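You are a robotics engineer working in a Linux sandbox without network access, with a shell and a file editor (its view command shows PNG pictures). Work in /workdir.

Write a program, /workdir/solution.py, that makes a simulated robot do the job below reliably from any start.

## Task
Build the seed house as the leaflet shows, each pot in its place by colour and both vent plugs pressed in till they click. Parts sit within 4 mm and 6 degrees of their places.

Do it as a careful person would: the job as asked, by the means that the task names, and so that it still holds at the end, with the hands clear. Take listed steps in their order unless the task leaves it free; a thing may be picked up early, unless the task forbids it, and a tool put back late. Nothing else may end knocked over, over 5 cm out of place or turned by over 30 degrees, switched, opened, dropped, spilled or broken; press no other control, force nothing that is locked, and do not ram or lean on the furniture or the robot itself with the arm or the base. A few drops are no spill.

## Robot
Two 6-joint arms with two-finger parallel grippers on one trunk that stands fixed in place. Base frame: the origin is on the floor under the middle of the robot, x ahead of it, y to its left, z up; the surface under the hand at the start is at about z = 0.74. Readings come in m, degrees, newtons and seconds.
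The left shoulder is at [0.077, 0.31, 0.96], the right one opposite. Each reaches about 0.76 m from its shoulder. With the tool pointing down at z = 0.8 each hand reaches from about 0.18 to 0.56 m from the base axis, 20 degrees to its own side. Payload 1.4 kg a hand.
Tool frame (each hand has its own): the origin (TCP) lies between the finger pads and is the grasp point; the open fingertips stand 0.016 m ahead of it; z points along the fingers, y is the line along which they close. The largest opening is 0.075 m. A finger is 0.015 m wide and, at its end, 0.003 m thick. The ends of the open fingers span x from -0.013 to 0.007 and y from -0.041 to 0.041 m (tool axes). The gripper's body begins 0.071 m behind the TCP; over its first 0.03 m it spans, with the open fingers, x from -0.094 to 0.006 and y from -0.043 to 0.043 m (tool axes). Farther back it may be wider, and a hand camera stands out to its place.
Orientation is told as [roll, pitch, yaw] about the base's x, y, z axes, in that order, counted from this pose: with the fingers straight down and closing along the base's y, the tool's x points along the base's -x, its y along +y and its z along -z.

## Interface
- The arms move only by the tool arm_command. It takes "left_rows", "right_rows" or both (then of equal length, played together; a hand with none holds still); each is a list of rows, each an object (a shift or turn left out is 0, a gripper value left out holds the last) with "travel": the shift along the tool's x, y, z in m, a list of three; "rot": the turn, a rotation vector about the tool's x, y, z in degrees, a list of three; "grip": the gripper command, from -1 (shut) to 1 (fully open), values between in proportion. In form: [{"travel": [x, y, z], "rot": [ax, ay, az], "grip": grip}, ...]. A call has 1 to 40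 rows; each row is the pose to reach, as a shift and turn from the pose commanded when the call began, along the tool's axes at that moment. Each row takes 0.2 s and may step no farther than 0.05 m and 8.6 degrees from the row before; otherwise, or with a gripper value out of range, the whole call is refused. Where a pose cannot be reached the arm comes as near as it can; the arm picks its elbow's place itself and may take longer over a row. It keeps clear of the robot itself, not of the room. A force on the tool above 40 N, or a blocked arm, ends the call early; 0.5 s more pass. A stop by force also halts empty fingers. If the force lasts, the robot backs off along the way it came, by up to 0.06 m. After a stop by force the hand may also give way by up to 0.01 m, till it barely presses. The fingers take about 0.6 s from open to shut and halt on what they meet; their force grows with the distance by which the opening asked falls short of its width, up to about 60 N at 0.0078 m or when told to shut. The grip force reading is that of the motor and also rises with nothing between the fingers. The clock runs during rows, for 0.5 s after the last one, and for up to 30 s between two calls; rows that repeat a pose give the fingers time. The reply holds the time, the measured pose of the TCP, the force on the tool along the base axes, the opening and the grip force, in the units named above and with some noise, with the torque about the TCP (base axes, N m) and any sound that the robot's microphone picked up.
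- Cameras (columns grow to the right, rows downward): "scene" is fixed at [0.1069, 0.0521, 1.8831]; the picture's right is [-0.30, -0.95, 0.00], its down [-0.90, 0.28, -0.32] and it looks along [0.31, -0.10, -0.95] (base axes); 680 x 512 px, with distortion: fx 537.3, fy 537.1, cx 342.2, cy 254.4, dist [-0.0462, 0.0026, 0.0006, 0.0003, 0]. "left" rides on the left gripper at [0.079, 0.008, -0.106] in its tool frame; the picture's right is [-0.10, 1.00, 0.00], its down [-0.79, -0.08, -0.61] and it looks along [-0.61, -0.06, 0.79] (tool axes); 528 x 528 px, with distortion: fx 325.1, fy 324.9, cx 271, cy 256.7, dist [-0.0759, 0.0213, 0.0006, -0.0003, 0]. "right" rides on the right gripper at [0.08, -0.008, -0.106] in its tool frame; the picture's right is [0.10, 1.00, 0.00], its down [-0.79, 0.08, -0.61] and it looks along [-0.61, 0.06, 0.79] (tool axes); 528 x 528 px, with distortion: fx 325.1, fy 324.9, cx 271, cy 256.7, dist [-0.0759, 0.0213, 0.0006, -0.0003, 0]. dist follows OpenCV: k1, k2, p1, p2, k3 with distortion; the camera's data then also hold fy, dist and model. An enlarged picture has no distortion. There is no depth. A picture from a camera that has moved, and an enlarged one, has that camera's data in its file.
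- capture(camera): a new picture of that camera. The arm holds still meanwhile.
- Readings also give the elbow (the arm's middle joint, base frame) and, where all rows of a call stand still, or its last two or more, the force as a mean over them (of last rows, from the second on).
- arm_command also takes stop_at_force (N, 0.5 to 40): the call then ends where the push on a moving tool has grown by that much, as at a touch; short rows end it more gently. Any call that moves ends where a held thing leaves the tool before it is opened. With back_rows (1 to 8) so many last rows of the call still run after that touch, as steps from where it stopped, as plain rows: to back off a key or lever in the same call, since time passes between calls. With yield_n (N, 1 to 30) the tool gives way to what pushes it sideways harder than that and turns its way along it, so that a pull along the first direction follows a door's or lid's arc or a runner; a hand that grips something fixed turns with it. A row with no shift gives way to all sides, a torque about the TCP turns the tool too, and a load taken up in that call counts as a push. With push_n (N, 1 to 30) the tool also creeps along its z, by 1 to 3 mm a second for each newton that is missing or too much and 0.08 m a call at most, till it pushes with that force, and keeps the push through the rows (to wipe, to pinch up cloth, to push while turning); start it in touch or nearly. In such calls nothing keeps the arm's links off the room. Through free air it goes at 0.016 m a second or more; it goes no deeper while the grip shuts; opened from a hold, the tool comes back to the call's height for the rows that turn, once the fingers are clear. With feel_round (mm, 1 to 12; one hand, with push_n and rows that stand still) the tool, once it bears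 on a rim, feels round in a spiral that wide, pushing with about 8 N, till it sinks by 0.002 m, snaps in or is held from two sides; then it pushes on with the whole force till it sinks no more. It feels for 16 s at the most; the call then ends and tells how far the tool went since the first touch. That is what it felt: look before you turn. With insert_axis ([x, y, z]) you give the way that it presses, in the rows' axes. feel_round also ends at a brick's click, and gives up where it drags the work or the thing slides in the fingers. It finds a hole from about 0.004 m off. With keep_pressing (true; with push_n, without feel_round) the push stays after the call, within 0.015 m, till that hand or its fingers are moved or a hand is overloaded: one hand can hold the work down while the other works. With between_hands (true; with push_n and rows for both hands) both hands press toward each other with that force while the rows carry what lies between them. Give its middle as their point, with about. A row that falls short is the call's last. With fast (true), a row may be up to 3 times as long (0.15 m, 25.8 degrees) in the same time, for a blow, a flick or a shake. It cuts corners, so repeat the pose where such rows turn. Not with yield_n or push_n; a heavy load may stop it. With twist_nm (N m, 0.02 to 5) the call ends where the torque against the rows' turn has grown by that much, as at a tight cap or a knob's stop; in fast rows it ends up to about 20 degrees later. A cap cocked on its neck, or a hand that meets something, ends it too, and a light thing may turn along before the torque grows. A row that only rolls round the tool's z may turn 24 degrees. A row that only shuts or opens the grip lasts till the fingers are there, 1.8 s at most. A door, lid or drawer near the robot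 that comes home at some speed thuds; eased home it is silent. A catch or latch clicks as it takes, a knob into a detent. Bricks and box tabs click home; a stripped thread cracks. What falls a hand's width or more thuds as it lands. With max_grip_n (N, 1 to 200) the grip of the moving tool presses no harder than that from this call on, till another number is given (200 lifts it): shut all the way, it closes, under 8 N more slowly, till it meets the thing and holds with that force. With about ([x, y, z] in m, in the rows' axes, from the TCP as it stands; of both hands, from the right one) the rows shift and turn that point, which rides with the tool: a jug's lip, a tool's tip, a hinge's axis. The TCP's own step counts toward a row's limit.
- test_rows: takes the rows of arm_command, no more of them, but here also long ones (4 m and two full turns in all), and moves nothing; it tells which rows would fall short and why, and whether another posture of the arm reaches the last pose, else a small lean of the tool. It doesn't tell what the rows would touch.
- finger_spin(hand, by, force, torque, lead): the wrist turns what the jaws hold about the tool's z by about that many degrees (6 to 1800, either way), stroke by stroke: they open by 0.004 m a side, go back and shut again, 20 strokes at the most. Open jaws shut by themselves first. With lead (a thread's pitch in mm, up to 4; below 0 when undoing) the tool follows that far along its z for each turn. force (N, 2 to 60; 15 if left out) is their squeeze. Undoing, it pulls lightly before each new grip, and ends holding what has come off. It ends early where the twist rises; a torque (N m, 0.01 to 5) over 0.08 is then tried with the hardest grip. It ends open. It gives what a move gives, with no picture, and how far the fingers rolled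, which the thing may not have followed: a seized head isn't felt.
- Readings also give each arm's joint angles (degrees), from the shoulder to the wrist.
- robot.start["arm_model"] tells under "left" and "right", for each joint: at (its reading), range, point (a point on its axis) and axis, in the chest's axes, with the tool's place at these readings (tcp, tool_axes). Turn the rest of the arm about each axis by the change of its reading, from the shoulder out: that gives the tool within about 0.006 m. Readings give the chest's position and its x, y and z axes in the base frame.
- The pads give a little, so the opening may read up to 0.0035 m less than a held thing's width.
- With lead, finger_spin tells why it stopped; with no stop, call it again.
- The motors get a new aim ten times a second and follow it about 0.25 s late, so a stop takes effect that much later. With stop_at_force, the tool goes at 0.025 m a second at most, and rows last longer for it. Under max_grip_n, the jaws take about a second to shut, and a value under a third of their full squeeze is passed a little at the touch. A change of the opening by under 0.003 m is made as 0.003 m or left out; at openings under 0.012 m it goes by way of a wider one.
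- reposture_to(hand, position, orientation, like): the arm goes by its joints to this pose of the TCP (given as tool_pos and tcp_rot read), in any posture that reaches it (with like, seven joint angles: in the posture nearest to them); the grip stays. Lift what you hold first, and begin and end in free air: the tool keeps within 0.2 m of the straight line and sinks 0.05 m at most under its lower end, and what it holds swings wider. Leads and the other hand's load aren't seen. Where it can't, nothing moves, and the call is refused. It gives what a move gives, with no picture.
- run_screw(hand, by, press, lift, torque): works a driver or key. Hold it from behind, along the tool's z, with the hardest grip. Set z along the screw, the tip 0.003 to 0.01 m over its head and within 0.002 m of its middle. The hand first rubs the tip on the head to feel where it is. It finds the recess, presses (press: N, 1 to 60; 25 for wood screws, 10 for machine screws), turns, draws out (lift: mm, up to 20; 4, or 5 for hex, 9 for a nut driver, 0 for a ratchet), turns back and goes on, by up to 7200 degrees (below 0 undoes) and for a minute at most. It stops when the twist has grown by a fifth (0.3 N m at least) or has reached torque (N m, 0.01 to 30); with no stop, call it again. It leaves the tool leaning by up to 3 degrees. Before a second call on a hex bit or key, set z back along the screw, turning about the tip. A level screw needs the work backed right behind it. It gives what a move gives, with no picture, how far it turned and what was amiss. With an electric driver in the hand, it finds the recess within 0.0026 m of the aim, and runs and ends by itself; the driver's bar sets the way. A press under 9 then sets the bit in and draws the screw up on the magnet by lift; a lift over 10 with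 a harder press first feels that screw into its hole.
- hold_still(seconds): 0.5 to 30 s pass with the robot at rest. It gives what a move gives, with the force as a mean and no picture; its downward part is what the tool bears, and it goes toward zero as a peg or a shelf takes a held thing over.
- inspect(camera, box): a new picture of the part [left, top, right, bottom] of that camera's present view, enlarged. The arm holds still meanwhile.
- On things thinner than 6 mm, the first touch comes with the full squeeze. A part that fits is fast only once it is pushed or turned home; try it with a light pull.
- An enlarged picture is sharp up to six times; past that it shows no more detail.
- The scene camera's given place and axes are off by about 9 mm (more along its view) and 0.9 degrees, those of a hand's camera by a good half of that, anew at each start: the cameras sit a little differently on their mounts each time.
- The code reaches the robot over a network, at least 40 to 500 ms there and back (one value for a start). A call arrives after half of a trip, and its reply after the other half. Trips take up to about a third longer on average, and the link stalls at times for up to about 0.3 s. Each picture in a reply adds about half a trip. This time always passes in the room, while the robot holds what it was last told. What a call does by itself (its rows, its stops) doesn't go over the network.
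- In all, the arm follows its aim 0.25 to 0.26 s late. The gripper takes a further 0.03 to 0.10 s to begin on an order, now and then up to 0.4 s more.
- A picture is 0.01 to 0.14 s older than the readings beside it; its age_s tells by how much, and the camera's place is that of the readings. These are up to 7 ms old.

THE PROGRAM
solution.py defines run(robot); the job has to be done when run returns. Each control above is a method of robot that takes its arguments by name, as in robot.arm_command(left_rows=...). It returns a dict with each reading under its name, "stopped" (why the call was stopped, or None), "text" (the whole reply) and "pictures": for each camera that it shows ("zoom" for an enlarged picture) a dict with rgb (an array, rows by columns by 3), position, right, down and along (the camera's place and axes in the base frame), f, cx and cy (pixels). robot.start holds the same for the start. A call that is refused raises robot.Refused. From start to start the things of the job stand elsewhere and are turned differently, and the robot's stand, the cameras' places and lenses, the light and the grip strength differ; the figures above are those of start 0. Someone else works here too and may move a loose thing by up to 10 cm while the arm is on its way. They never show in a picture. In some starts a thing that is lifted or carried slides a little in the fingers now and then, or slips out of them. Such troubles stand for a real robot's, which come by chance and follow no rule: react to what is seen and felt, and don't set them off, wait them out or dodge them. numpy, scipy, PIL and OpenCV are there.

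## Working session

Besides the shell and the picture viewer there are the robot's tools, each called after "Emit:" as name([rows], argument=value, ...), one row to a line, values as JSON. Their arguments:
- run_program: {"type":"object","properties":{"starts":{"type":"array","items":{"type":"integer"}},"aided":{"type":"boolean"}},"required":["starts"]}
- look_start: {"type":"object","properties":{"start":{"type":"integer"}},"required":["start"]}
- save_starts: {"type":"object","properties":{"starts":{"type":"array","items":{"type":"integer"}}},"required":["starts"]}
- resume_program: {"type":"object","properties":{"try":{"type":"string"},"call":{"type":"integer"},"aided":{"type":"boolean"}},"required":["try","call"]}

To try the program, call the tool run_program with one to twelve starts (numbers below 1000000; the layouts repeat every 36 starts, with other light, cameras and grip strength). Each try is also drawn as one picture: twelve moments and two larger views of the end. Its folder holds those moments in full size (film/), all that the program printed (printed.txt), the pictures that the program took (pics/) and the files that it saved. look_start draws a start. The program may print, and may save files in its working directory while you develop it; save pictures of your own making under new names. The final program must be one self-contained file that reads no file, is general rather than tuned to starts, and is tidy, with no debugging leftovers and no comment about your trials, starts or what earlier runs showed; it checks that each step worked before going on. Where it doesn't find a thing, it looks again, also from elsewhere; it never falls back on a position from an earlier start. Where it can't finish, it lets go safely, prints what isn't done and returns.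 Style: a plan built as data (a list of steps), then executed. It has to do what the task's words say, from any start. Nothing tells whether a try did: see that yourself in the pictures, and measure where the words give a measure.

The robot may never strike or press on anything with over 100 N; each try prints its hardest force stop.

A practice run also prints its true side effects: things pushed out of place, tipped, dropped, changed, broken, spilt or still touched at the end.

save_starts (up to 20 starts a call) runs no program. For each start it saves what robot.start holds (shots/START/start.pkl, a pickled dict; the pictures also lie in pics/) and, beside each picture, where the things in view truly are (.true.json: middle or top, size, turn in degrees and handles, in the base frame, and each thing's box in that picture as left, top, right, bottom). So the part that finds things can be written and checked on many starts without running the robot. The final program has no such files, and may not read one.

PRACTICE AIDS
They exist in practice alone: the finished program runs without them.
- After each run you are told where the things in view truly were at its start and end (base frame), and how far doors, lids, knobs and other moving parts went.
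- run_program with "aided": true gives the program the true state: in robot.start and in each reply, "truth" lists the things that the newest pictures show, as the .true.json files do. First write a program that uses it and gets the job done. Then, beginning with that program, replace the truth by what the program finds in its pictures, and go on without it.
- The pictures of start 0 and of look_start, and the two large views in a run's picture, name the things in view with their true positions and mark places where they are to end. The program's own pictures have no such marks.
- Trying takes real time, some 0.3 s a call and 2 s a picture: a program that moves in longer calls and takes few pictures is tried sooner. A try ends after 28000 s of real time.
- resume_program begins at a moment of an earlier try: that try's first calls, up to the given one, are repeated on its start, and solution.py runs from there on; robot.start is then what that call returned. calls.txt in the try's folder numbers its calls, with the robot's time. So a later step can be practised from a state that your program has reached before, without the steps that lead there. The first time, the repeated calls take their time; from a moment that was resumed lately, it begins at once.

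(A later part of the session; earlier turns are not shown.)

```bash
cd /workdir && cat src/f_world.py
```

```text
# ---------------------------------------------------------------- kinds of parts, and the table

@dataclass
class Block:
    """A box, with rounded upright edges, that the arms keep away from."""
    size: tuple
    z: float = 0.0
    rounding: float = 0.0

    def distance(self, points):
        beyond = np.abs(points - [0, 0, self.z + self.size[2] / 2]) - np.array(self.size) / 2
        x, y, z = beyond[..., 0] + self.rounding, beyond[..., 1] + self.rounding, beyond[..., 2]
        flat = np.hypot(np.maximum(x, 0), np.maximum(y, 0)) + np.minimum(np.maximum(x, y), 0)
        flat -= self.rounding
        return np.hypot(np.maximum(flat, 0), np.maximum(z, 0)) + np.minimum(np.maximum(flat, z), 0)

    def balls(self):
        if self.rounding:
            points = np.vstack([circle(self.rounding, z=self.z + z, count=10)
                                for z in (0, self.size[2])])
        else:
            points = np.vstack([box_edges(self.size, 0.022, z=self.z)[:, :3]] + [
                rectangle(*self.size[:2], z=self.z + z) for z in (0, self.size[2])])
        return np.c_[points[:, :3], np.zeros(len(points))]


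@dataclass(eq=False)
class Kind:
    name: str
    shape: Shape
    blocks: list
    turns: int = 1        # it looks the same after a full turn divided by this
    width: float = 0.0    # between the fingers that hold it
    opening: float = 0.0  # of the fingers that come to it or leave it
    depth: float = 0.0    # how far it sinks into its place
    play: tuple = ()      # how closely it is lined up for that: along, across (m), yaw (degrees)
    grips: np.ndarray = field(default_factory=lambda: np.zeros((0, 4, 4)))

    @property
    def round(self):
        return self.turns > 4

    def alike(self, pose):
        """All poses in which the part would look as it does in this one."""
        return pose @ turn('z', np.arange(self.turns) * 360 / self.turns)

    def balls(self):
        return np.vstack([block.balls() for block in self.blocks])

    def gripped_at(self, points, leans):
        """Adds the grips at these points, leaning along the fingers' faces, that fit the part."""
        grips = np.array([shift(*point) @ turn('y', -lean) @ DOWN for point in points for lean in leans])
        balls = hand_balls(self.opening)
        room = np.min([block.distance(apply(grips, balls[:, :3])) - balls[:, 3]
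                       for block in self.blocks], (0, 2))
        self.grips = np.concatenate([self.grips, grips[room > 0.0015]])
        return self


def pane_kind(name, length):
    offsets = np.arange(-3, 4) * (length / 2 - 0.045) / 3
    kind = Kind(name, pane_shape(length), [Block((length, PANE_THICKNESS, PANE_HEIGHT))], 2,
                PANE_THICKNESS, 0.022, 0.1017, (0.002, 0.0007, 0.05 / length))
    return kind.gripped_at([(x, 0, PANE_HEIGHT - 0.012) for x in offsets], range(-30, 46, 5))


def fixture(name, size):
    return Kind(name, Shape(box_edges(size, 0.007), [box(size)]), [Block(size)])


BASE = Kind('base', base_shape(), [Block(BASE_SIZE)], 2, 0.028, 0.046)
BASE.grips = np.array([web @ turn('y', -lean) @ DOWN for lean in range(0, 41, 5) for web in (
    standing(0, 0, 0, 0.033), standing(0.032, 0.032, 90, 0.033), standing(-0.032, -0.032, 90, 0.033))])
POT = Kind('pot', pot_shape(), [Block((0.044, 0.044, 0.046), 0, 0.022)], 24, 0.042, 0.062, 0.018,
           (0.002, 0.002, 90)).gripped_at([(0, 0, 0.039)], range(-10, 61, 5))
POST = Kind('post', post_shape(), [Block(POST_SIZE)], 4, 0.0195, 0.040, 0.0223, (0.001, 0.001, 1.5)
            ).gripped_at([(0, 0, 0.105)], range(-20, 51, 5))
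LONG_PANE, SHORT_PANE = pane_kind('long pane', 0.198), pane_kind('short pane', 0.138)
ROOF = Kind('roof', roof_shape(), [Block(ROOF_SIZE), Block(HANDLE_SIZE, ROOF_SIZE[2])], 2, 0.0136,
            0.040, 0.008, (0.001, 0.001, 0.4)).gripped_at([(0, 0, 0.0315)], range(-20, 46, 5))
PLUG = Kind('plug', plug_shape(), [Block((0.036, 0.036, 0.009), 0, 0.018),
                                   Block((0.022, 0.022, 0.016), 0.009, 0.011)], 24, 0.021, 0.040,
            0.006, (0.001, 0.001, 90)).gripped_at([(0, 0, 0.028)], range(-10, 21, 5)
                                                  ).gripped_at([(-0.006, 0, 0.0265)], range(25, 56, 5))
GOOD_FIT = 0.42


@dataclass(eq=False)
class Thing:
    kind: Kind
    pose: np.ndarray
    colour: str = ''
    built_in: bool = False

    def __str__(self):
        return f'{self.colour} {self.kind.name}'.strip()

    def distance(self, points):
        local = apply(inverse(self.pose), points)
        return np.min([block.distance(local) for block in self.kind.blocks], 0)


PARKED = np.array([40, -5, 108, 65, 0, 0])


def arm_balls(side, joints, opening, carried=None):
    """Middles and radii of balls over the forearm, the hand and what it carries."""
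    frames = link_frames(side, joints)
    hand = hand_balls(opening) if carried is None else np.vstack([hand_balls(opening), carried])
    fore = [(x, 0, ELBOW_RISE) for x in np.linspace(0.03, FOREARM + 0.01, 7)] + [(0, 0, 0)]
    middles = np.concatenate([apply(frames[-1], hand[:, :3]), apply(frames[2], fore),
                              apply(frames[3], [(0.03, 0, 0), (0.07, 0, 0.03)])], -2)
    return middles, np.r_[hand[:, 3], [0.042] * 10]


class World:
    """What is known about the things on the table, and how to move the arms among them."""

    def __init__(self, robot):
        self.robot = robot
        self.arms = {side: Arm(robot, side) for side in SIDE}
        self.things = [Thing(fixture('platform', (0.27, 0.87, 0.08)), shift(0.025, 0, 0.8)),
                       Thing(fixture('mast', (0.08, 0.08, 0.7)), shift(-0.04, 0, 0.88))]
        self.base = None
        self.random = np.random.default_rng(0)

    def all(self, kind):
        return [thing for thing in self.things if thing.kind is kind]

    def other(self, arm):
        return self.arms['left' if arm.side == 'right' else 'right']

    def resting(self, but=()):
        held = [arm.load for arm in self.arms.values()]
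        return [thing for thing in self.things if thing not in held and thing not in but]

    def carried_balls(self, arm):
        if arm.load is not None:
            balls = arm.load.kind.balls()
            return np.c_[apply(arm.in_hand, balls[:, :3]), balls[:, 3]]

    def clearance(self, arm, joints, opening, carried=None, but=(), partner=True):
        """Least distance from the arm to anything else, for each set of joint angles."""
        middles, radii = arm_balls(arm.side, joints.reshape(-1, 6), opening, carried)
        room = np.minimum((middles[..., 2] - radii).min(1) - TABLE, 0.06)
        for thing in self.resting(but):
            near = np.flatnonzero((thing.distance(middles[:, ::6]) - radii[::6]).min(1) < 0.11)
            room[near] = np.minimum(room[near], (thing.distance(middles[near]) - radii).min(1))
        if partner:
            room = np.minimum(room, self.arms_gap(arm, joints.reshape(-1, 6), self.other(arm).joints))
        return room.reshape(joints.shape[:-1])

    def arms_gap(self, arm, joints, their_joints):
        """Distance to the other arm, less a margin for the fingers and for both arms' errors."""
        ours, radii = arm_balls(arm.side, joints, OPENING)
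        theirs, sizes = arm_balls(self.other(arm).side, their_joints, OPENING)
        gaps = norm(ours[:, radii > 0, None] - theirs[sizes > 0]) - sizes[sizes > 0]
        return (gaps - radii[radii > 0, None]).min((1, 2)) - 0.035

    def route(self, arm, goal, opening):
        """Straight joint paths, by way of at most two corners, that keep clear of everything."""
        start, carried = arm.joints, self.carried_balls(arm)
        ends = self.clearance(arm, np.array([start, goal]), opening, carried)

        def leg(first, second):
            count = int(np.abs(second - first) @ [0.5, 0.5, 0.4, 0.3, 0.3, 0.15] / 1.2) + 3
            return np.linspace(first, second, count)

        def safe(path):
            tips = forward(arm.side, path)[:, :3, 3]
            wanted = np.min([end + 0.2 * norm(tips - forward(arm.side, joints)[:3, 3]) - 0.003
                             for end, joints in zip(ends, (start, goal))], 0)
            return all((self.clearance(arm, path[first::4], opening, carried)
                        > np.minimum(wanted, 0.022)[first::4]).all()
                       for first in range(min(4, len(path))))

        def raised(joints, height):
            pose = shift(z=height) @ forward(arm.side, joints)
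            options = backward(arm.side, np.array([
                shift(*(-back * unit((pose[:3, 3] - shoulder(arm.side)) * [1, 1, 0]))) @ pose
                for back in (0, 0.03, 0.06, 0.1)]))
            return np.clip(options[np.argmax(options[:, 2] > 30)], JOINT_LOW + 5, JOINT_HIGH - 5)

        ways = [[]]
        for height in (0.04, 0.08, 0.13, 0.19):
            up, over = raised(start, height), raised(goal, height)
            ways += [[up], [over], [raised((start + goal) / 2, height)], [up, over]]
        for _ in range(60):
            ways.append([np.clip(raised(end, self.random.uniform(0.02, 0.2))
                                 + self.random.normal(size=6) * 10, JOINT_LOW + 5, JOINT_HIGH - 5)
                         for end in (start, goal)])
        for way in ways:
            corners = [start, *way, goal]
            legs = [leg(a, b) for a, b in zip(corners, corners[1:])]
            if all(safe(path) for path in legs):
                return legs
        return None

    def run_along(self, arm, legs, opening=None):
        if not arm.follow(legs, opening=opening, rest=2):
            raise Trouble(f'the {arm.side} arm was stopped on its way')

    def travel(self, arm, goal, opening=None):
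        """Takes the arm to these joint angles through free air."""
        legs = self.route(arm, goal, max(opening or 0, arm.opening))
        if not legs:
            raise Trouble(f'the {arm.side} arm finds no free way')
        self.run_along(arm, legs, opening)

    def park(self, arm):
        """Takes the arm out of the other's way."""
        goal = PARKED * [SIDE[arm.side], 1, 1, 1, 1, 1]
        if np.abs(arm.joints - goal).max() > 8:
            self.travel(arm, goal)

    def blinds(self, but):
        """Solids of all things but some."""
        return [solid for thing in self.things if thing not in but
                for solid in placed(thing.kind.shape.solids, thing.pose, 0.001)]

    def look(self, arm, close_ups=()):
        """A picture from the hand, followed by enlargements around groups of points."""
        pictures = [arm.look()]
        for points in close_ups:
            pixels = pictures[0].project(points)
            half = np.clip(np.ptp(pixels, axis=0).max() / 2 + 12, 48, 200)
            middle = np.clip((pixels.min(0) + pixels.max(0)) / 2, half, pictures[0].size - 1 - half)
            pictures.append(arm.look([*middle - half, *middle + half]))
        other = self.other(arm)
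        for picture in pictures:
            picture.blinds += other.solids()
        for holder in (arm, other):
            if holder.load:
                holder.load.pose = holder.tool @ holder.in_hand
        return pictures

    def measure(self, thing, pictures, doubt, guess=None):
        """Fits a thing where it is believed to be, allowing for the camera's own error."""
        guess = thing.pose if guess is None else guess
        carry = adjoint(inverse(guess) @ pictures[0].pose)
        doubt = doubt + carry @ pictures[0].doubt @ carry.T
        if thing.kind.round:
            doubt = doubt * np.outer(*[[1, 1, 1, 1, 1, 0]] * 2)
        return fit_pose(pictures, thing.kind.shape, guess, doubt, self.blinds([thing]))

    def register(self, pictures, doubt):
        """Corrects the pictures' pose by the base, which is taken to be where it is believed."""
        fit = self.measure(self.base, pictures, doubt)
        if fit.agreement < GOOD_FIT:
            raise Trouble('the base is not where it was')
        carry = adjoint(inverse(pictures[0].pose) @ self.base.pose)
        doubt = carry @ np.linalg.inv(fit.information + 1e4 * np.eye(6)) @ carry.T
        for picture in pictures:
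            picture.move(self.base.pose @ inverse(fit.pose))
            picture.doubt = doubt

    def move_house(self, pose):
        """Notes a new place of the base and of all that is built on it."""
        change = standing(*pose[:2, 3], heading(pose)) @ inverse(self.base.pose)
        for thing in self.things:
            if thing is self.base or thing.built_in:
                thing.pose = change @ thing.pose

    def viewpoints(self, arm, points, near, far):
        """Joint angles from which the hand's camera has all these points above its fingers."""
        around, down, spin, sideways, upward, distance = self.random.uniform(
            [0, 5, 0, -15, -30, near], [360, 70, 360, 15, -5, far], (20000, 6)).T
        cameras = (shift(*points.mean(0)) @ turn('z', around) @ turn('y', 180 + down)
                   @ shift(z=-distance) @ turn('z', spin) @ turn('x', upward) @ turn('y', sideways))
        local = apply(inverse(cameras), points)
        right, below = local[..., 0] / local[..., 2], local[..., 1] / local[..., 2]
        framed = (np.abs(right) < 0.68) & (below > -0.68) & (below < 0.5 * np.abs(right) - 0.16)
        joints = backward(arm.side, cameras[framed.all(1)] @ inverse(arm.mount))
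        return joints[joint_room(arm.readings_for(joints)) > 8]

    def go_to_see(self, arm, points, but=(), liking=None, near=0.2, far=0.5, their_path=None):
        """Takes the hand's camera to where it sees the points well, clear of the other arm's path.

        The liking scores joint angles together with the directions in which they look.
        """
        joints, other = self.viewpoints(arm, points, near, far), self.other(arm)
        eyes = (forward(arm.side, joints) @ arm.mount)[:, :3, 3]
        towards = points.mean(0) - eyes
        score = -10 * norm(towards) - np.abs(joints - arm.joints).max(1, initial=0) / 100
        score += liking(joints, unit(towards)) if liking else 0
        order = np.argsort(-score)[:400]
        order = order[self.clearance(arm, joints[order], arm.opening) > 0.025]
        for theirs in () if their_path is None else their_path:
            order = order[self.arms_gap(arm, joints[order], theirs) > 0.01]
        blinds = self.blinds(but) + other.solids()
        order = sorted(order[:60], key=lambda i: 8 * hidden(eyes[i], points, blinds).mean() - score[i])
        for index in order[:8]:
            legs = self.route(arm, joints[index], arm.opening)
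            if legs:
                return self.run_along(arm, legs)
        raise Trouble(f'the {arm.side} arm finds no place to look from')
```

```bash
cd /workdir && cat src/h_skills.py dev/harness.py dev/lib.py dev/mk.sh
```

```text
# ---------------------------------------------------------------- taking and placing

BACK_OFF = 0.045
ON_TABLE = spread(0.003, 0.0007, 0.3, 1.5)
IN_FINGERS = spread(0.002, 0.002, 1.5, 1.5)
PANES = (LONG_PANE, SHORT_PANE)
SHOULDER = np.eye(6)[1]


def raised(pose, height):
    return shift(z=height) @ pose


def backed(tool, distance=BACK_OFF):
    return tool @ shift(z=-distance)


def close_up(thing):
    """Points around which a picture is to be enlarged; only a plug is small enough to need it."""
    return [apply(thing.pose, box_edges((0.04, 0.04, 0.025), 0.04)[:, :3])] * (thing.kind is PLUG)


def see(world, thing, pictures, doubt=ON_TABLE):
    """Measures a thing anew; tells whether it is there."""
    fit = world.measure(thing, pictures, doubt)
    if fit.agreement >= GOOD_FIT:
        thing.pose = fit.pose
    return fit.agreement >= GOOD_FIT


def see_load(world, arm, pictures):
    """Measures, with the hand's own camera, how the load lies in the fingers."""
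    thing = arm.load
    doubt = IN_FINGERS * np.outer(*[[1, 1, 1, 1, 1, not thing.kind.round]] * 2)
    fit = fit_pose(pictures, thing.kind.shape, thing.pose, doubt, world.blinds([thing]))
    if fit.agreement >= GOOD_FIT:
        thing.pose, arm.in_hand = fit.pose, inverse(arm.tool) @ fit.pose


def close_on(world, arm, thing, grip):
    """Comes to the thing, looks at it from near by and shuts the fingers on it."""
    kind = thing.kind
    world.travel(arm, backward(arm.side, backed(thing.pose @ grip)), kind.opening)
    if not see(world, thing, world.look(arm, close_up(thing))):
        raise Trouble(f'the {thing} is not where it was')
    tool = thing.pose @ grip
    arm.follow([arm.line(arm.tool, backed(tool, 0.03)), arm.line(backed(tool, 0.03), tool)], 0.05)
    arm.set_fingers(0)
    arm.load, arm.in_hand = thing, inverse(arm.tool) @ thing.pose
    arm.in_hand[1, 3] = inverse(grip)[1, 3]


def take(world, arm, thing, grip, lift):
    close_on(world, arm, thing, grip)
    arm.follow([arm.line(arm.tool, raised(arm.tool, lift))], 0.06, rest=2)
    thing.pose = arm.tool @ arm.in_hand
    if thing.kind not in PANES:
        see_load(world, arm, world.look(arm, close_up(thing)))


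def let_go(arm):
    thing = arm.load
    thing.pose = arm.tool @ arm.in_hand
    arm.set_fingers(thing.kind.opening)
    arm.load = None
    arm.follow([arm.line(arm.tool, backed(arm.tool))], 0.06, rest=2)


def shoulder_turn(arm, joints, height):
    """How far the shoulder alone has to turn to bring the load to this height."""
    levels = (forward(arm.side, np.array([joints, joints + SHOULDER])) @ arm.in_hand)[:, 2, 3]
    return (height - levels[0]) / (levels[1] - levels[0])


def miss(arm, joints, mouth):
    """By how many times its play the load would miss the mouth if the shoulder lowered it."""
    joints = joints + SHOULDER * shoulder_turn(arm, joints, mouth[2, 3])
    off = inverse(mouth) @ forward(arm.side, joints) @ arm.in_hand
    return np.r_[off[:2, 3], heading(off)] / arm.load.kind.play


def line_up(arm, mouth):
    """Trims single joints, while friction holds the others, till the load hovers over the mouth."""
    extra = np.zeros(6)
    for count in range(16):
        left = miss(arm, arm.joints, mouth)
        effects = 100 * (np.array([miss(arm, arm.joints + nudge, mouth) for nudge in 0.01 * np.eye(6)]) - left)
        level = abs((arm.tool @ arm.in_hand)[2, 3] - mouth[2, 3] - 0.007) < 0.002
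        if level and norm(left) < 0.8 + count / 20:
            return
        step = np.zeros(6)
        for _ in range(2):
            if norm(left) > 0.6:
                steps = -(effects @ left) / (norm(effects) ** 2 + 0.5)
                joint = 2 + np.argmin(norm(left + steps[:, None] * effects)[2:])
                step[joint], left = step[joint] + steps[joint], left + steps[joint] * effects[joint]
        step = np.clip(step, -2, 2)
        step[1] = shoulder_turn(arm, arm.joints + step, mouth[2, 3] + 0.007)
        step[1] *= abs(step[1]) > 0.25
        before = arm.read
        arm.send([before + step + np.sign(step) * (0.8 * FRICTION_LAG + extra)] * 2)
        extra += 0.6 * np.clip(np.sign(step) * (before + step - arm.read), -0.3, 0.3)


def hover(arm, mouth):
    """Brings the load to where the shoulder alone would lower it into the mouth."""
    joints = backward(arm.side, mouth @ inverse(arm.in_hand))
    joints += SHOULDER * shoulder_turn(arm, joints, mouth[2, 3] + 0.011)
    arm.follow([np.linspace(arm.joints, joints, 5)], 0.04)
    line_up(arm, mouth)


def dip(arm, height):
    """Lowers the load by the shoulder, leaning a little against the elbow's wish to follow."""
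    angle = shoulder_turn(arm, arm.joints, height) + FRICTION_LAG[1]
    arm.send([arm.read + [0, angle, -0.25, 0, 0, 0]] * 2)


def post_watcher(world, arm, seat):
    """The other hand's view of a pane and of the two loose posts whose grooves take it."""
    pane, eye = arm.load, world.other(arm)
    ends = np.outer([-0.5, 0.5], [pane.kind.blocks[0].size[0], 0, 0])
    tops = apply(raised(seat, pane.kind.depth), ends)
    posts = [min(world.all(POST), key=lambda post: post.distance(top)) for top in tops]
    station(world, eye, seat, np.vstack([tops + [0, 0, z] for z in (-0.1, 0, 0, 0.08)]), posts,
            lambda _, towards: -8 * np.abs(np.abs(towards @ seat[:3, 1]) - 0.3))

    def observe(doubt):
        pictures = world.look(eye, tops[:, None])
        world.register(pictures, ON_TABLE)
        if not see(world, pane, pictures, doubt):
            raise Trouble(f'the {pane} is not to be seen')
        arm.in_hand = inverse(arm.tool) @ pane.pose
        fits = [world.measure(post, [pictures[0], zoom], spread(0.0004, 0.0002, 1.2, 1))
                for post, zoom in zip(posts, pictures[1:])]
        heads = np.array([apply(inverse(seat) @ fit.pose, [0, 0, POST_SIZE[2]]) for fit in fits])
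        along, across, height = (apply(inverse(seat) @ pane.pose, ends) - heads).T
        inside = (np.abs(along).max() < 0.0092 and np.ptp(along) < 0.017
                  and np.abs(across).max() < 0.0014 and height.max() < -0.003)
        yaw = np.degrees(np.arctan2(*(heads[1] - heads[0])[1::-1]))
        return seat @ standing(*heads.mean(0)[:2], yaw, pane.kind.depth), inside
    return observe


def corner_heights(thing, mouth):
    return apply(inverse(mouth) @ thing.pose, rectangle(*thing.kind.blocks[0].size[:2]))[:, 2]


def roof_watcher(world, arm, seat):
    """The other hand's view of the roof over the house."""
    roof, eye, mouth = arm.load, world.other(arm), raised(seat, ROOF.depth)
    points = np.vstack([apply(mouth, rectangle(*ROOF_SIZE[:2])),
                        apply(world.base.pose, rectangle(*BASE_SIZE[:2], z=BASE_SIZE[2]))])
    station(world, eye, seat, points, [world.base], lambda _, towards: -6 * np.abs(towards[:, 2] + 0.6))

    def observe(doubt):
        pictures = world.look(eye, [points])
        world.register(pictures, ON_TABLE)
        if not see(world, roof, pictures, doubt):
            raise Trouble('the roof is not to be seen')
        arm.in_hand = inverse(arm.tool) @ roof.pose
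        return mouth, corner_heights(roof, mouth).max() < -0.003
    return observe


def own_watcher(world, arm, seat):
    """The hand's own view of a small load and of the hole for it."""
    thing = arm.load
    host = world.all(ROOF)[0] if thing.kind is PLUG else world.base
    place = inverse(host.pose) @ raised(seat, thing.kind.depth)

    def observe(_):
        thing.pose = arm.tool @ arm.in_hand
        pictures = world.look(arm, close_up(thing))
        see_load(world, arm, pictures)
        fit = world.measure(host, pictures, ON_TABLE)
        if fit.agreement < GOOD_FIT:
            raise Trouble(f'the {host} is not where it was')
        mouth = fit.pose @ place
        return mouth, (inverse(mouth) @ thing.pose)[2, 3] < -0.0025
    return observe


def station(world, eye, seat, points, but, liking):
    """Places the free hand where it sees the points and leaves the other room for its work."""
    arm = world.other(eye)
    tools = raised(seat, np.linspace(0, arm.load.kind.depth + 0.03, 3)) @ inverse(arm.in_hand)
    world.go_to_see(eye, points, [arm.load, *but], liking, their_path=backward(arm.side, tools))


def insert(world, arm, seat):
    """Probes with the load till it is seen to be in the mouth of its place, then lowers it home."""
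    thing, kind = arm.load, arm.load.kind
    world.travel(arm, backward(arm.side, raised(seat, kind.depth + 0.02) @ inverse(arm.in_hand)))
    watcher = post_watcher if kind in PANES else roof_watcher if kind is ROOF else own_watcher
    observe = watcher(world, arm, seat)
    mouth, inside = observe(spread(0.004, 0.003, 1.5, 1.5))
    hovering, trims = False, 0
    for _ in range(40):
        if not hovering:
            hover(arm, mouth)
            hovering, trims = True, 0
        elif norm(miss(arm, arm.joints, mouth)) > 1.3 + 0.3 * trims:
            line_up(arm, mouth)
            trims += 1
        else:
            dip(arm, mouth[2, 3] - 0.0065)
            hovering = False
        mouth, inside = observe(spread(0.001, 0.001, 0.5, 0.5))
        if inside:
            break
    else:
        raise Trouble(f'the {thing} does not go in')
    home = mouth @ shift(z=-kind.depth - 0.001)
    arm.follow([arm.line(arm.tool, home @ inverse(arm.in_hand))], 0.04)
    return observe
import pickle,time,json,sys,os
np.set_printoptions(precision=2,suppress=True,linewidth=170)
LOG=[]
def truth(robot,name): return [t for t in robot.start['truth'] if t['name']==name]
def tpose(t): return standing(*t['centre'][:2],t['yaw'],t['centre'][2]-t['size'][2]/2)
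def keep(arm,pic,tag,**k):
    pic.maps={};LOG.append(dict(tag=tag,side=arm.side,pic=pic,tool=arm.tool,read=arm.read,aim=arm.aim,opening=arm.opening,**k))
def dump():
    pickle.dump([{k:(vars(v) if k=='pic' else v) for k,v in e.items()} for e in LOG],open('log.pkl','wb'))
def mm(T): return (untwist(T)*np.r_[[1000]*3,[57.3]*3]).round(1)
def say(*a): print(*a)
VERBOSE=False
def log_only(*a): print(*a,file=open('fits.txt','a'))
_fit_pose=fit_pose
def fit_pose(pictures,shape,guess,doubt,blinds=()):
    fit=_fit_pose(pictures,shape,guess,doubt,blinds)
    name=next((v.name for v in globals().values() if isinstance(v,Kind) and v.shape is shape),'?')
    (say if VERBOSE else log_only)('   fit',name,round(fit.agreement,2),fit.points,mm(inverse(guess)@fit.pose),'#%d'%len(LOG),'call',CALLS[0])
    for p in pictures:
        q=Picture.__new__(Picture);q.__dict__.update(vars(p));q.maps={}
        LOG.append(dict(tag=name,pic=q,kind=name,guess=guess,fit=fit.pose,agreement=fit.agreement))
    return fit
KINDS={'seed house base':BASE,'corner post':POST,'long pane':LONG_PANE,'short pane':SHORT_PANE,'seedling pot':POT,'seed house roof':ROOF,'vent plug':PLUG}
def save_state(W,name):
    st=dict(arms={h:{k:v for k,v in vars(a).items() if k not in('robot','load')} for h,a in W.arms.items()},load={h:W.things.index(a.load) if a.load else None for h,a in W.arms.items()},
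        things=[(t.kind.name,t.kind.blocks[0].size,t.pose,t.colour,t.built_in) for t in W.things],calls=CALLS[0])
    pickle.dump(st,open(name+'.pkl','wb'));print('STATE',name,'call',CALLS[0])
def load_state(robot,path):
    st=pickle.load(open(path,'rb'));W=World(robot);K={k.name:k for k in KINDS.values()}
    W.things=[Thing(K.get(n) or fixture(n,sz),p,c,b) for n,sz,p,c,b in st['things']];CALLS[0]=st['calls'];W.base=W.all(BASE)[0]
    for h,a in W.arms.items():
        a.__dict__.update(st['arms'][h]);a.load=None if st['load'][h] is None else W.things[st['load'][h]]
    return W
CALLS=[0]
class Counted:
    def __init__(s,r): s.r=r;s.start=r.start;s.Refused=r.Refused
    def __getattr__(s,k):
        f=getattr(s.r,k)
        def g(**kw):
            CALLS[0]+=1;r=f(**kw)
            odd=[l for l in r['text'].split('\n') if l and not l.startswith(('left_','right_','chest','time_s','left joints','right joints'))] if k not in('capture','inspect') else []
            if odd or r['stopped']: print('  !',CALLS[0],k,r['stopped'],odd,{x:r[x] for x in r if not x.startswith(('left','right','chest','time','text','pictures','stopped','truth'))})
            return r
        return g

FORCES=[]
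_send=Arm.send
def send_logged(self,*a,**k):
    r=_send(self,*a,**k);h=self.side;FORCES.append((h,self.aim.copy(),self.read.copy(),self.reply[h+'_force'],self.reply[h+'_wrist_torque'],self.reply['stopped']))
    pickle.dump(FORCES,open('forces.pkl','wb'));return r
Arm.send=send_logged

def traced(name,show):
    f=globals()[name]
    def g(*a,**k):
        r=f(*a,**k);show(r,*a,**k);return r
    globals()[name]=g
def _watch(name):
    f=globals()[name]
    def g(world,arm,seat):
        o=f(world,arm,seat)
        def observe(d):
            old=arm.in_hand;mouth,inside=o(d);say('  obs',mm(inverse(mouth)@arm.load.pose),'new',mm(inverse(old)@arm.in_hand)[:3],'miss',miss(arm,arm.joints,mouth).round(1),'IN' if inside else '',CALLS[0]);return mouth,inside
        return observe
    globals()[name]=g
for n in('post_watcher','roof_watcher','own_watcher'): _watch(n)
traced('dip',lambda r,arm,h:say('  dip',arm.reply[arm.side+'_force']))
import glob,pickle,time,json,sys,os
for _f in sorted(glob.glob('/workdir/src/[a-y]_*.py')): exec(compile(open(_f).read(),_f,'exec'))
np.set_printoptions(precision=3,suppress=True,linewidth=170)
def draw(pic,items,s=2,im=None):
    if im is None: im=cv2.resize(pic.rgb,None,fx=s,fy=s,interpolation=cv2.INTER_CUBIC)
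    for shape,pose,col in items:
        e=visible_edges(pic,shape,pose,())
        if len(e)==0: continue
        for u,v in pic.project(apply(pose,e[:,:3])): cv2.circle(im,(int(((u+.5)*s-.5)*16),int(((v+.5)*s-.5)*16)),14,col,-1,cv2.LINE_AA,4)
    return im
def save(ims,name='a',cols=3,size=None):
    if size: ims=[cv2.resize(i,size,interpolation=cv2.INTER_AREA) for i in ims]
    h=max(i.shape[0] for i in ims);w=max(i.shape[1] for i in ims)
    ims=[np.pad(i,((0,h-i.shape[0]),(0,w-i.shape[1]),(0,0))) for i in ims];cols=min(cols,len(ims))
    while len(ims)%cols: ims.append(ims[0]*0)
    cv2.imwrite(f'/workdir/pics/{name}.png',np.vstack([np.hstack(ims[i:i+cols]) for i in range(0,len(ims),cols)])[...,::-1])
def loadlog(path):
    L=pickle.load(open(path+'/log.pkl','rb'))
    for e in L:
        if 'pic' in e:
            p=Picture.__new__(Picture);p.__dict__.update(e['pic']);e['pic']=p
    return L
#!/bin/bash
cd /workdir; cat src/[a-y]_*.py dev/harness.py "$@" > solution.py; python3 -c "import ast;ast.parse(open('solution.py').read())"
```

```bash
cd /workdir && cat dev/x8.py dev/x10.py dev/x11.py; echo ------; cat dev/x5.py | head -80; ls shots | head -50; ls shots/0 shots/0/pics; cat shots/0/pics/*scene*.true.json | head -60
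```

```text
def watch(W,arm,points,normal,worker_path):
    worker=W.other(arm);Q=np.vstack([W.viewpoints(arm,points,.2,.42,20,75) for _ in range(4)])
    eyes=(forward(arm.side,Q)@arm.mount)[:,:3,3];d=points.mean(0)-eyes
    sc=-norm(d)*10-abs(abs(unit(d)@normal)-.3)*8-np.abs(Q-arm.joints).max(1)/300
    mid,rad=arm_balls(worker.side,worker_path,worker.opening);mid=mid[:,rad>0].reshape(-1,3);rad=np.tile(rad[rad>0],len(worker_path))
    solids=worker.solids();why=[0,0,0]
    for i in np.argsort(-sc):
        if hidden(eyes[i],points,solids).any(): why[1]+=1;continue
        m,r=arm_balls(arm.side,Q[i],arm.opening)
        if (norm(m[r>0,None]-mid)-r[r>0,None]-rad).min()<.045: why[0]+=1;continue
        if W.clearance(arm,Q[i],arm.opening)<.025: why[2]+=1;continue
        print('watch',len(Q),why,eyes[i],Q[i],round(unit(d[i])@normal,2));return Q[i]
    print('no watch',len(Q),why)
def mouth_miss(arm,mouth):
    q=arm.joints+np.eye(6)[1]*shoulder_turn(arm,arm.joints,mouth[2,3]);off=inverse(mouth)@forward(arm.side,q)@arm.in_hand
    return np.r_[off[:2,3],heading(off)]
def dip(arm,height,bias,rows):
    angles=shoulder_turn(arm,arm.joints,height)*np.array(rows)
    arm.send(arm.read+np.outer(angles+FRICTION_LAG[1],np.eye(6)[1])+bias)
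def pane_transfer(W,arm,thing,local,B):
    entry=.1027;other=W.other(arm)
    best=choose_grip(W,arm,thing,thing.kind.alike(B.pose@local),.045,entry)
    if best is None: print('no grip',thing,thing.pose[:3,3]);return False
    score,grip,seat=best
    print('==',arm.side,thing,'score',round(score,1),'lean',tilt(grip@DOWN).round(),grip[:3,3],'call',CALLS[0])
    kind=thing.kind
    W.travel(arm,backward(arm.side,backed(thing.pose@grip)),kind.opening)
    see(W,arm,thing,W.look(arm));tool=thing.pose@grip
    arm.follow([arm.line(arm.tool,backed(tool,.03)),arm.line(backed(tool,.03),tool)],.05)
    arm.set_fingers(0);arm.load,arm.in_hand=thing,inverse(arm.tool)@thing.pose
    arm.in_hand[1,3]=0
    arm.follow([arm.line(arm.tool,raised(arm.tool,.045))],.06,rest=2)
    W.travel(arm,backward(arm.side,raised(seat,entry+.015)@inverse(arm.in_hand)));print('q',arm.read)
    L=kind.blocks[0].size[0]/2;corners=apply(seat,[(-L,0,entry),(L,0,entry)])
    W.travel(other,watch(W,other,corners,seat[:3,1],backward(arm.side,np.array([raised(seat,z)@inverse(arm.in_hand) for z in(0,.06,.12)]))))
    marks=[B]
    pair=[min(W.all(POST),key=lambda p:norm(p.pose[:2,3]-c[:2])) for c in corners]
    def observe(doubt):
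        ps=W.look(other,[c[None] for c in corners])
        ok=W.register(ps,marks,spread(.001,.0005,.1,.3))
        g=thing.pose;f=W.measure(thing,ps,doubt);dbg('held',arm,ps,thing,f,g)
        thing.pose=f.pose;arm.in_hand=inverse(arm.tool)@f.pose
        res=[]
        for p,x,z in zip(pair,(-L,L),ps[1:]):
            f=W.measure(p,[ps[0],z],spread(.0004,.0002,1.2,1),nominal[id(p)]);dbg('post',arm,[z],p,f,p.pose);p.pose=f.pose
            res.append((apply(thing.pose,[x,0,0])-apply(f.pose,[0,0,.125]))@seat[:3,:3]*1000)
        return np.array(res),mm(inverse(g)@thing.pose)[:3]
    doubt=spread(.004,.002,1.5,1.5);nominal={id(p):p.pose for p in pair};dips=0;dipped=False
    def mouth_():
        t=[apply(inverse(seat)@p.pose,[0,0,.125]) for p in pair];d=t[1]-t[0]
        return seat@standing(*(t[0]+t[1])[:2]/2,np.degrees(np.arctan2(d[1],d[0])),entry-.001)
    for attempt in range(24):
        c,new=observe(doubt);doubt=spread(.001,.001,.5,.5);mouth=mouth_();miss=mouth_miss(arm,mouth)*[1000,1000,1]
        inside=(abs(c[:,0])<8.8).all() and (abs(c[:,1])<1.5).all() and (c[:,2]<-3).all()
        print(attempt,c.ravel().round(1),'surprise',new,'miss',miss.round(1),('IN' if inside else 'OUT') if dipped else '')
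        if inside and dips>=4: break
        if dipped or attempt==0 or c[:,2].min()<.5:
            arm.follow([np.linspace(arm.joints,hover(arm,mouth,.010),5)],.04);line_up(arm,mouth,np.array([.003,.001,.5]),.007);dipped=False
        elif abs(miss[0])<2 and abs(miss[1])+abs(miss[2])*L*17.5<.9 and c[:,2].max()<13:
            q=arm.read.copy();dip(arm,mouth[2,3]-.006,np.array([0,0,-.2,0,0,0]),[1,1]);print('   dip',arm.read-q);dipped=True;dips+=1
        else: line_up(arm,mouth,np.array([.002,.0005,.3]),.006)
    else: raise Trouble('no')
    arm.follow([arm.line(arm.tool,raised(seat,-.001)@inverse(arm.in_hand))],.04)
    say('seated',mm(inverse(seat)@arm.tool@arm.in_hand),arm.reply[f'{arm.side}_force'],(arm.aim-arm.read).round(1))
    let_go(W,arm);thing.pose=seat;park(other)
def run(robot):
    robot=Counted(robot)
    try:
        W=load_state(robot,'/workdir/runs/013_start0/s.pkl');L,R=W.arms['left'],W.arms['right'];B=W.all(BASE)[0]
        for a in(L,R): a.errors[8]*=.84
        for p in W.all(POST): p.pose=min((B.pose@shift(*s,.0057) for s in SOCKETS),key=lambda T:norm(T[:3,3]-p.pose[:3,3]))
        lp,sp=W.all(LONG_PANE),W.all(SHORT_PANE)
        W.things.append(Thing(fixture('rack',(.11,.17,.03)),standing(.433,-.24,-5)))
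        pane_transfer(W,R,lp[0],standing(0,-.075,0,.028),B)
        pane_transfer(W,R,lp[1],standing(0,.075,0,.028),B);park(R);save_state(W,'s1')
        pane_transfer(W,R,sp[0],standing(-.105,0,90,.028),B)
        pane_transfer(W,R,sp[1],standing(.105,0,90,.028),B)
        park(R);save_state(W,'s')
    finally: dump()
def run(robot):
    robot=Counted(robot)
    try:
        W=load_state(robot,'/workdir/runs/027_start0/plug.pkl');L,R=W.arms['left'],W.arms['right'];B=W.base
        roof=W.all(ROOF)[0];plug=L.load
        P=PLUG.alike(roof.pose@shift(-.0675,0,.0062));seat=P[np.argmin(abs(backward('left',P@inverse(L.in_hand))[:,5]))]
        W.travel(L,backward('left',raised(seat,.026)@inverse(L.in_hand)));ob=own_watcher(W,L,seat);mouth,_=ob(0)
        hover(L,mouth);mouth,_=ob(0);line_up(L,mouth);dip(L,mouth[2,3]-.0065);mouth,_=ob(0)
        let_go(L);plug.pose=mouth@shift(z=-.005);save_state(W,'loose')
        P=PLUG.alike(plug.pose)@shift(z=.025)@turn('y',-10)@DOWN@shift(-.001,0,-.0155);tool=P[np.argmin(abs(backward('left',P)[:,5]))]
        W.travel(L,backward('left',raised(tool,.02)));old=plug.pose;print(see(W,plug,W.look(L,close_up(plug))),mm(inverse(old)@plug.pose));tool=shift(*(plug.pose-old)[:3,3])@tool
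        L.set_fingers(0);L.follow([L.line(L.tool,tool)],.03)
        a0=L.aim.copy();T0=L.tool;q0=L.joints
        for d in range(5,75,5):
            L.send([a0+backward('left',raised(T0,-d/1000))-q0]*2);r=L.reply
            print(d,r['left_force'],((L.tool-T0)[:3,3]*1000).round(1),(L.joints-q0).round(1))
            if 'click' in r['text'] or r['stopped']: break
        L.send([a0,a0]);L.follow([L.line(L.tool,raised(L.tool,.03))],.05)
    finally: dump()
def run(robot):
    robot=Counted(robot)
    try:
        W=load_state(robot,'/workdir/runs/025_start0/roof.pkl');L,R=W.arms['left'],W.arms['right'];B=W.base
        plug=W.all(PLUG)[0];pts=apply(plug.pose,[(0,0,0),(0,0,.025)])
        for el in (.3,.55,.95):
            W.go_to_see(L,pts,[plug],lambda q,t:-20*abs(t[:,2]+el),.16,.3);ps=W.look(L,[pts]);W.measure(plug,ps,ON_TABLE)
    finally: dump()
------
def pane_transfer(W,arm,thing,pair,B):
    def seat_of():
        tops=[apply(p.pose,[0,0,.125]) for p in pair];m=(tops[0]+tops[1])/2;d=tops[1]-tops[0]
        return standing(m[0],m[1],np.degrees(np.arctan2(d[1],d[0])),m[2]-.1027)@flip
    flip=np.eye(4)
    best=choose_grip(W,arm,thing,thing.kind.alike(seat_of()),.045,.1027)
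    if best is None: print('no grip',thing,thing.pose[:3,3]);return False
    score,grip,seat=best;flip=inverse(seat_of())@seat
    print('==',arm.side,thing,'score',round(score,1),'lean',tilt(grip@DOWN).round(),grip[:3,3],'call',CALLS[0])
    take(W,arm,thing,grip,.045)
    def look(ps):
        for p in pair: see(W,arm,p,ps,spread(.001,.0005,.4,.5))
    insert(W,arm,thing,seat_of,.1027,.008,look)
    let_go(W,arm)
    ps=[W.look(arm)];look(ps);see(W,arm,thing,ps,spread(.002,.004,1,2));print('after',mm(inverse(seat_of())@thing.pose))
    return True
def run(robot):
    robot=Counted(robot)
    try:
        W=load_state(robot,'/workdir/runs/013_start0/s.pkl');L,R=W.arms['left'],W.arms['right'];B=W.all(BASE)[0]
        posts=W.all(POST);at=[min(posts,key=lambda p:norm(p.pose[:2,3]-apply(B.pose,[*s,0])[:2])) for s in SOCKETS]
        lp,sp=W.all(LONG_PANE),W.all(SHORT_PANE)
        W.things.append(Thing(fixture('rack',(.11,.17,.03)),standing(.433,-.24,-5)))
        pane_transfer(W,R,lp[0],(at[2],at[3]),B)
        pane_transfer(W,R,lp[1],(at[0],at[1]),B)
        pane_transfer(W,R,sp[0],(at[0],at[2]),B)
        pane_transfer(W,R,sp[1],(at[1],at[3]),B)
        park(R);save_state(W,'s')
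    finally: dump()
0
1
10
11
12
13
14
15
16
17
18
19
2
20
21
22
23
24
25
26
27
28
29
3
30
31
32
33
34
35
4
5
6
7
8
9
shots/0:
pics
start.pkl

shots/0/pics:
000_left.json
000_left.png
000_left.true.json
000_right.json
000_right.png
000_right.true.json
000_scene.json
000_scene.png
000_scene.true.json
{"time_s": 0.0, "things": [{"name": "seed house base", "centre": [0.5, -0.016, 0.754], "size": [0.25, 0.192, 0.028], "yaw": 17.0, "tilt": 0, "foot_top_z": [0.74, 0.768], "box": [255, 184, 389, 320]}, {"name": "seedling pot", "centre": [0.279, 0.008, 0.763], "size": [0.044, 0.044, 0.046], "yaw": 113.0, "tilt": 0, "foot_top_z": [0.74, 0.786], "box": [332, 335, 353, 357]}, {"name": "seedling pot", "centre": [0.476, 0.172, 0.763], "size": [0.044, 0.044, 0.046], "yaw": -38.0, "tilt": 0, "foot_top_z": [0.74, 0.786], "box": [230, 272, 252, 294]}, {"name": "seedling pot", "centre": [0.371, 0.35, 0.763], "size": [0.044, 0.044, 0.046], "yaw": 139.0, "tilt": 0, "foot_top_z": [0.74, 0.786], "box": [160, 344, 184, 367]}, {"name": "seedling pot", "centre": [0.503, 0.279, 0.763], "size": [0.044, 0.044, 0.046], "yaw": 78.0, "tilt": 0, "foot_top_z": [0.74, 0.786], "box": [179, 276, 202, 298]}, {"name": "seedling pot", "centre": [0.402, 0.271, 0.763], "size": [0.044, 0.044, 0.046], "yaw": -133.0, "tilt": 0, "foot_top_z": [0.74, 0.786], "box": [194, 318, 217, 340]}, {"name": "seedling pot", "centre": [0.312, 0.174, 0.763], "size": [0.044, 0.044, 0.046], "yaw": 158.0, "tilt": 0, "foot_top_z": [0.74, 0.786], "box": [250, 344, 272, 367]}, {"name": "corner post", "centre": [0.447, -0.399, 0.808], "size": [0.02, 0.02, 0.125], "yaw": -92.0, "tilt": 0, "foot_top_z": [0.746, 0.871], "box": [485, 195, 509, 224]}, {"name": "corner post", "centre": [0.499, -0.402, 0.808], "size": [0.02, 0.02, 0.125], "yaw":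 -92.0, "tilt": 0, "foot_top_z": [0.746, 0.871], "box": [476, 173, 500, 205]}, {"name": "corner post", "centre": [0.395, -0.397, 0.808], "size": [0.02, 0.02, 0.125], "yaw": -92.0, "tilt": 0, "foot_top_z": [0.746, 0.871], "box": [493, 217, 519, 245]}, {"name": "corner post", "centre": [0.343, -0.395, 0.808], "size": [0.02, 0.02, 0.125], "yaw": -92.0, "tilt": 0, "foot_top_z": [0.746, 0.871], "box": [501, 239, 528, 267]}, {"name": "long pane", "centre": [0.436, -0.294, 0.796], "size": [0.198, 0.003, 0.1], "yaw": -5.0, "tilt": 0, "foot_top_z": [0.746, 0.846], "box": [435, 183, 471, 281]}, {"name": "long pane", "centre": [0.439, -0.258, 0.796], "size": [0.198, 0.003, 0.1], "yaw": -5.0, "tilt": 0, "foot_top_z": [0.746, 0.846], "box": [420, 186, 454, 284]}, {"name": "short pane", "centre": [0.442, -0.223, 0.796], "size": [0.138, 0.003, 0.1], "yaw": -5.0, "tilt": 0, "foot_top_z": [0.746, 0.846], "box": [409, 202, 433, 275]}, {"name": "short pane", "centre": [0.445, -0.187, 0.796], "size": [0.138, 0.003, 0.1], "yaw": -5.0, "tilt": 0, "foot_top_z": [0.746, 0.846], "box": [393, 205, 416, 279]}, {"name": "seed house roof", "centre": [0.544, 0.467, 0.758], "size": [0.238, 0.178, 0.036], "yaw": -71.0, "tilt": 0, "foot_top_z": [0.74, 0.776], "box": [42, 237, 175, 347]}]}
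```

```bash
cd /workdir && cat dev/t20.py dev/layouts.py; cat src_old/h_skills.py | head -80; tail -5 runs/028_start0/calls.txt; tail -5 runs/025_start0/calls.txt
```

```text
exec(open('/workdir/dev/lib.py').read())
A=pickle.load(open('dev/layouts.pkl','rb'))
def tpose(t): return standing(*t['centre'][:2],t['yaw'],t['centre'][2]-t['size'][2]/2)
def room(side,kind,poses,lift):
    G=kind.grips;T=poses[:,None]@G
    return np.minimum(joint_room(backward(side,T)),joint_room(backward(side,shift(z=lift)@T))).astype('f2')
def fold(kind,r):   # best over equivalent grips
    n=kind.turns;G=kind.grips
    key=[min(tuple(np.round(g[:3].ravel(),3)+0) for g in kind.alike(np.eye(4))@g0) for g0 in G];u={k:i for i,k in enumerate(dict.fromkeys(key))};ix=np.array([u[k] for k in key])
    return np.stack([r[:,ix==i].max(1) for i in range(len(u))],1)
X,Y,Wy=[a.ravel() for a in np.meshgrid(np.arange(.22,.50,.02),np.arange(-.2,.25,.02),np.arange(0,180,10))]
C=standing(X,Y,Wy);t0=time.time()
seats={'long':(LONG_PANE,[standing(0,y,0,.028) for y in(-.075,.075)],.118),'short':(SHORT_PANE,[standing(x,0,90,.028) for x in(-.105,.105)],.118),
 'post':(POST,[standing(*s,0,.0057) for s in SOCKETS],.037),'roof':(ROOF,[standing(0,0,0,.126)],.025)}
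P={n:{h:[fold(k,room(h,k,C@s,l)) for s in ss] for h in SIDE} for n,(k,ss,l) in seats.items()}
print(time.time()-t0,len(X),[len(k.grips) for k,_,_ in seats.values()])
for s,(T,es) in A.items():
    g=lambda n:[t for t in T if t['name']==n];xe={12:.13,21:.1}.get(s,np.nanmin(es))
    panes=g('long pane')+g('short pane');rc=np.mean([t['centre'] for t in panes],0)[:2];ry=panes[0]['yaw']
    obs=[apply(tpose(t),np.c_[np.linspace(-.5,.5,12)*t['size'][0],np.zeros((12,2))]) for t in panes]
    obs.append(apply(standing(*rc,ry),np.c_[np.linspace(-.06,.06,9),np.full(9,.075),np.zeros(9)]))
    obs=np.vstack(obs);loc=apply(inverse(C),obs);clear=np.maximum(abs(loc[...,0])-.125,abs(loc[...,1])-.095).min(1)
    c,sn=abs(np.cos(np.radians(Wy))),abs(np.sin(np.radians(Wy)));ok=(clear>.02)&(X-.125*c-.095*sn>xe-.01)
    res={}
    for mode in('R','RL','relay'):
        m=np.full(len(X),99.)
        for n,src,lift in(('long','long pane',.045),('short','short pane',.045),('post','corner post',.04)):
            k=seats[n][0];S=np.array([tpose(t) for t in g(src)]);take={h:fold(k,room(h,k,S,lift)) for h in SIDE}
            D=np.array([[np.max([np.minimum(take[h][i],P[n][h][j]).max(1) for h in(['right'] if mode=='R' else SIDE)],0) for j in range(len(S))] for i in range(len(S))])
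            best=np.full(len(X),-99.)
            if mode=='relay': E=np.array([[np.max([np.minimum(P[n][h][i],P[n][h][j]).max(1) for h in SIDE],0) for j in range(len(S))] for i in range(len(S))])
            for perm in itertools.permutations(range(len(S))):
                v=np.array([D[i,j] for i,j in enumerate(perm)])
                if mode=='relay':
                    for i,j in enumerate(perm):
                        for via in perm[i+1:]: v[i]=np.maximum(v[i],np.minimum(D[i,via],E[via,j]))
                best=np.maximum(best,v.min(0))
            m=np.minimum(m,best)
        m=np.minimum(m,P['roof']['left'][0].max(1));m[~ok]=-99;i=np.argmax(m);res[mode]=f'{mode} {m[i]:5.1f} ({X[i]:.2f},{Y[i]:5.2f},{Wy[i]:3d}) n{(m>6).sum():3d}'
    print(f'{s:2d} e{xe:.2f}',rc.round(2),*res.values(),sep=' | ')
exec(open('/workdir/dev/lib.py').read())
def layout(s):
    d=pickle.load(open(f'/workdir/shots/{s}/start.pkl','rb'));T={}
    for c in ['scene','left','right']:
        for t in json.load(open(f'/workdir/shots/{s}/pics/000_{c}.true.json'))['things']: T[(t['name'],tuple(t['centre']))]=t
    es=[]
    for c in ['scene','left','right']:
        p=Picture(d['pictures'][c])
        X,Y=np.meshgrid(np.arange(0.05,.45,.004),np.arange(-.4,.5,.01),indexing='ij')
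        uv=p.project(np.stack([X,Y,X*0+.74],-1).reshape(-1,3)).reshape(X.shape+(2,)).astype('f')
        im=cv2.remap(p.rgb,uv[...,0],uv[...,1],cv2.INTER_LINEAR);hsv=cv2.cvtColor(im,cv2.COLOR_RGB2HSV)
        w=((hsv[...,0]>=12)&(hsv[...,0]<25)&(hsv[...,1]>70)&(hsv[...,2]>50)).mean(1)
        es.append(X[np.argmax(w>.5*w.max()),0] if w.max()>.15 else np.nan)
    return list(T.values()),es
if __name__=='__main__':
    ims=[];A={}
    for s in range(36):
        T,es=layout(s);A[s]=(T,es);im=np.full((200,320,3),255,np.uint8);px=lambda p:(int(170-p[1]*260),int(200-p[0]*260))
        e=np.nanmin(es);cv2.line(im,px((e,1)),px((e,-1)),(150,100,0),1)
        for sy in(-1,1): cv2.circle(im,px((.06,.3*sy)),int(.46*260),(200,200,255),1)
        for t in T:
            P=apply(standing(*t['centre'][:2],t['yaw']),rectangle(*t['size'][:2]))
            col={'seedling pot':(255,120,0),'corner post':(90,90,90),'vent plug':(255,0,0),'seed house roof':(0,180,180)}.get(t['name'],(0,130,0))
            cv2.polylines(im,[np.array([px(p) for p in P])],True,col,1,cv2.LINE_AA)
        cv2.putText(im,str(s),(4,16),0,.6,(0,0,0),2);cv2.rectangle(im,(0,0),(319,199),(0,0,0));ims.append(im)
    pickle.dump(A,open('/workdir/dev/layouts.pkl','wb'))
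    save(ims,'a',6)
# ---------------------------------------------------------------- taking and placing

BACK_OFF = 0.045
ON_TABLE = spread(0.003, 0.0007, 0.3, 1.5)
IN_FINGERS = spread(0.0015, 0.002, 1.5, 1.5)


def raised(pose, height):
    return shift(z=height) @ pose


def backed(tool, distance=BACK_OFF):
    return tool @ shift(z=-distance)


def grip_options(world, arm, thing, grips, lift):
    """Joint angles for coming to the thing, closing on it and lifting it, for each grip."""
    tools = thing.pose @ grips
    return backward(arm.side, np.stack([backed(tools), tools, raised(tools, lift)], -3))


def comfort(arm, joints):
    """Score of a sequence of joint angles: room to the limits counts, up to a point."""
    reads = arm.readings_for(joints)
    return np.minimum(joint_room(reads).min(-1), 16)


def choose_grip(world, arm, thing, seats, lift, entry):
    """The best grip and seat for one arm: (score, grip, seat), or None."""
    kind, grips = thing.kind, thing.kind.grips
    taking = grip_options(world, arm, thing, grips, lift)
    tools = seats[None] @ grips[:, None]
    placing = backward(arm.side, np.stack([raised(tools, entry + 0.015), tools, backed(tools)], -3))
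    room = np.minimum(comfort(arm, taking)[:, None], comfort(arm, placing))
    lean = tilt(grips @ DOWN)
    score = (room - (0.1 * lean + 60 * norm(grips[:, :2, 3]))[:, None]
             - 0.012 * np.abs(taking[:, None, 1, 5]) - 0.012 * np.abs(placing[:, :, 1, 5]))
    order = [index for index in np.argsort(-score, None) if room.flat[index] > 3]
    best, taking_room = None, {}
    for index in order[:250]:
        grip, seat = np.unravel_index(index, score.shape)
        if best and score[grip, seat] < best[0]:
            break
        if grip not in taking_room:
            path = np.linspace(*taking[grip, :2], 4)
            taking_room[grip] = world.clearance(arm, path, kind.opening, but=[thing], partner=False).min()
        if taking_room[grip] < 0.002:
            continue
        path = np.linspace(*placing[grip, seat, 1:], 4)
        gap = min(taking_room[grip], world.clearance(arm, path, kind.opening, but=[thing], partner=False).min())
        value = score[grip, seat] - 1000 * max(0.01 - gap, 0)
        if gap > 0.002 and (best is None or value > best[0]):
            best = (value, grips[grip], seats[seat])
    return best


def see_load(world, arm, pictures):
    """Measures how the load lies in the fingers."""
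    thing = arm.load
    fit = fit_pose(pictures, thing.kind.shape, arm.tool @ arm.in_hand, IN_FINGERS * np.outer(*[[1, 1, 1, 1, 1, not thing.kind.round]] * 2), world.blinds([thing]))
    dbg('load', arm, pictures, thing, fit, arm.tool @ arm.in_hand)
    if fit.agreement > 0.35:
        thing.pose, arm.in_hand = fit.pose, inverse(arm.tool) @ fit.pose
    return fit


def see(world, arm, thing, pictures, doubt=ON_TABLE):
    fit = world.measure(thing, pictures, doubt)
    dbg('see', arm, pictures, thing, fit, thing.pose)
    if fit.agreement > 0.35:
        thing.pose = fit.pose
    return fit


def take(world, arm, thing, grip, lift):
    kind = thing.kind
    world.travel(arm, backward(arm.side, backed(thing.pose @ grip)), kind.opening)
    see(world, arm, thing, world.look(arm))
    tool = thing.pose @ grip
    arm.follow([arm.line(arm.tool, backed(tool, 0.03)), arm.line(backed(tool, 0.03), tool)], 0.05)
605 996.1 s arm_command
606 997.5 s arm_command
607 998.8 s arm_command
608 1000.4 s arm_command
609 1002.7 s arm_command
566 930.4 s arm_command
567 930.9 s capture
568 936.9 s arm_command
569 941.9 s arm_command
570 942.3 s capture
```

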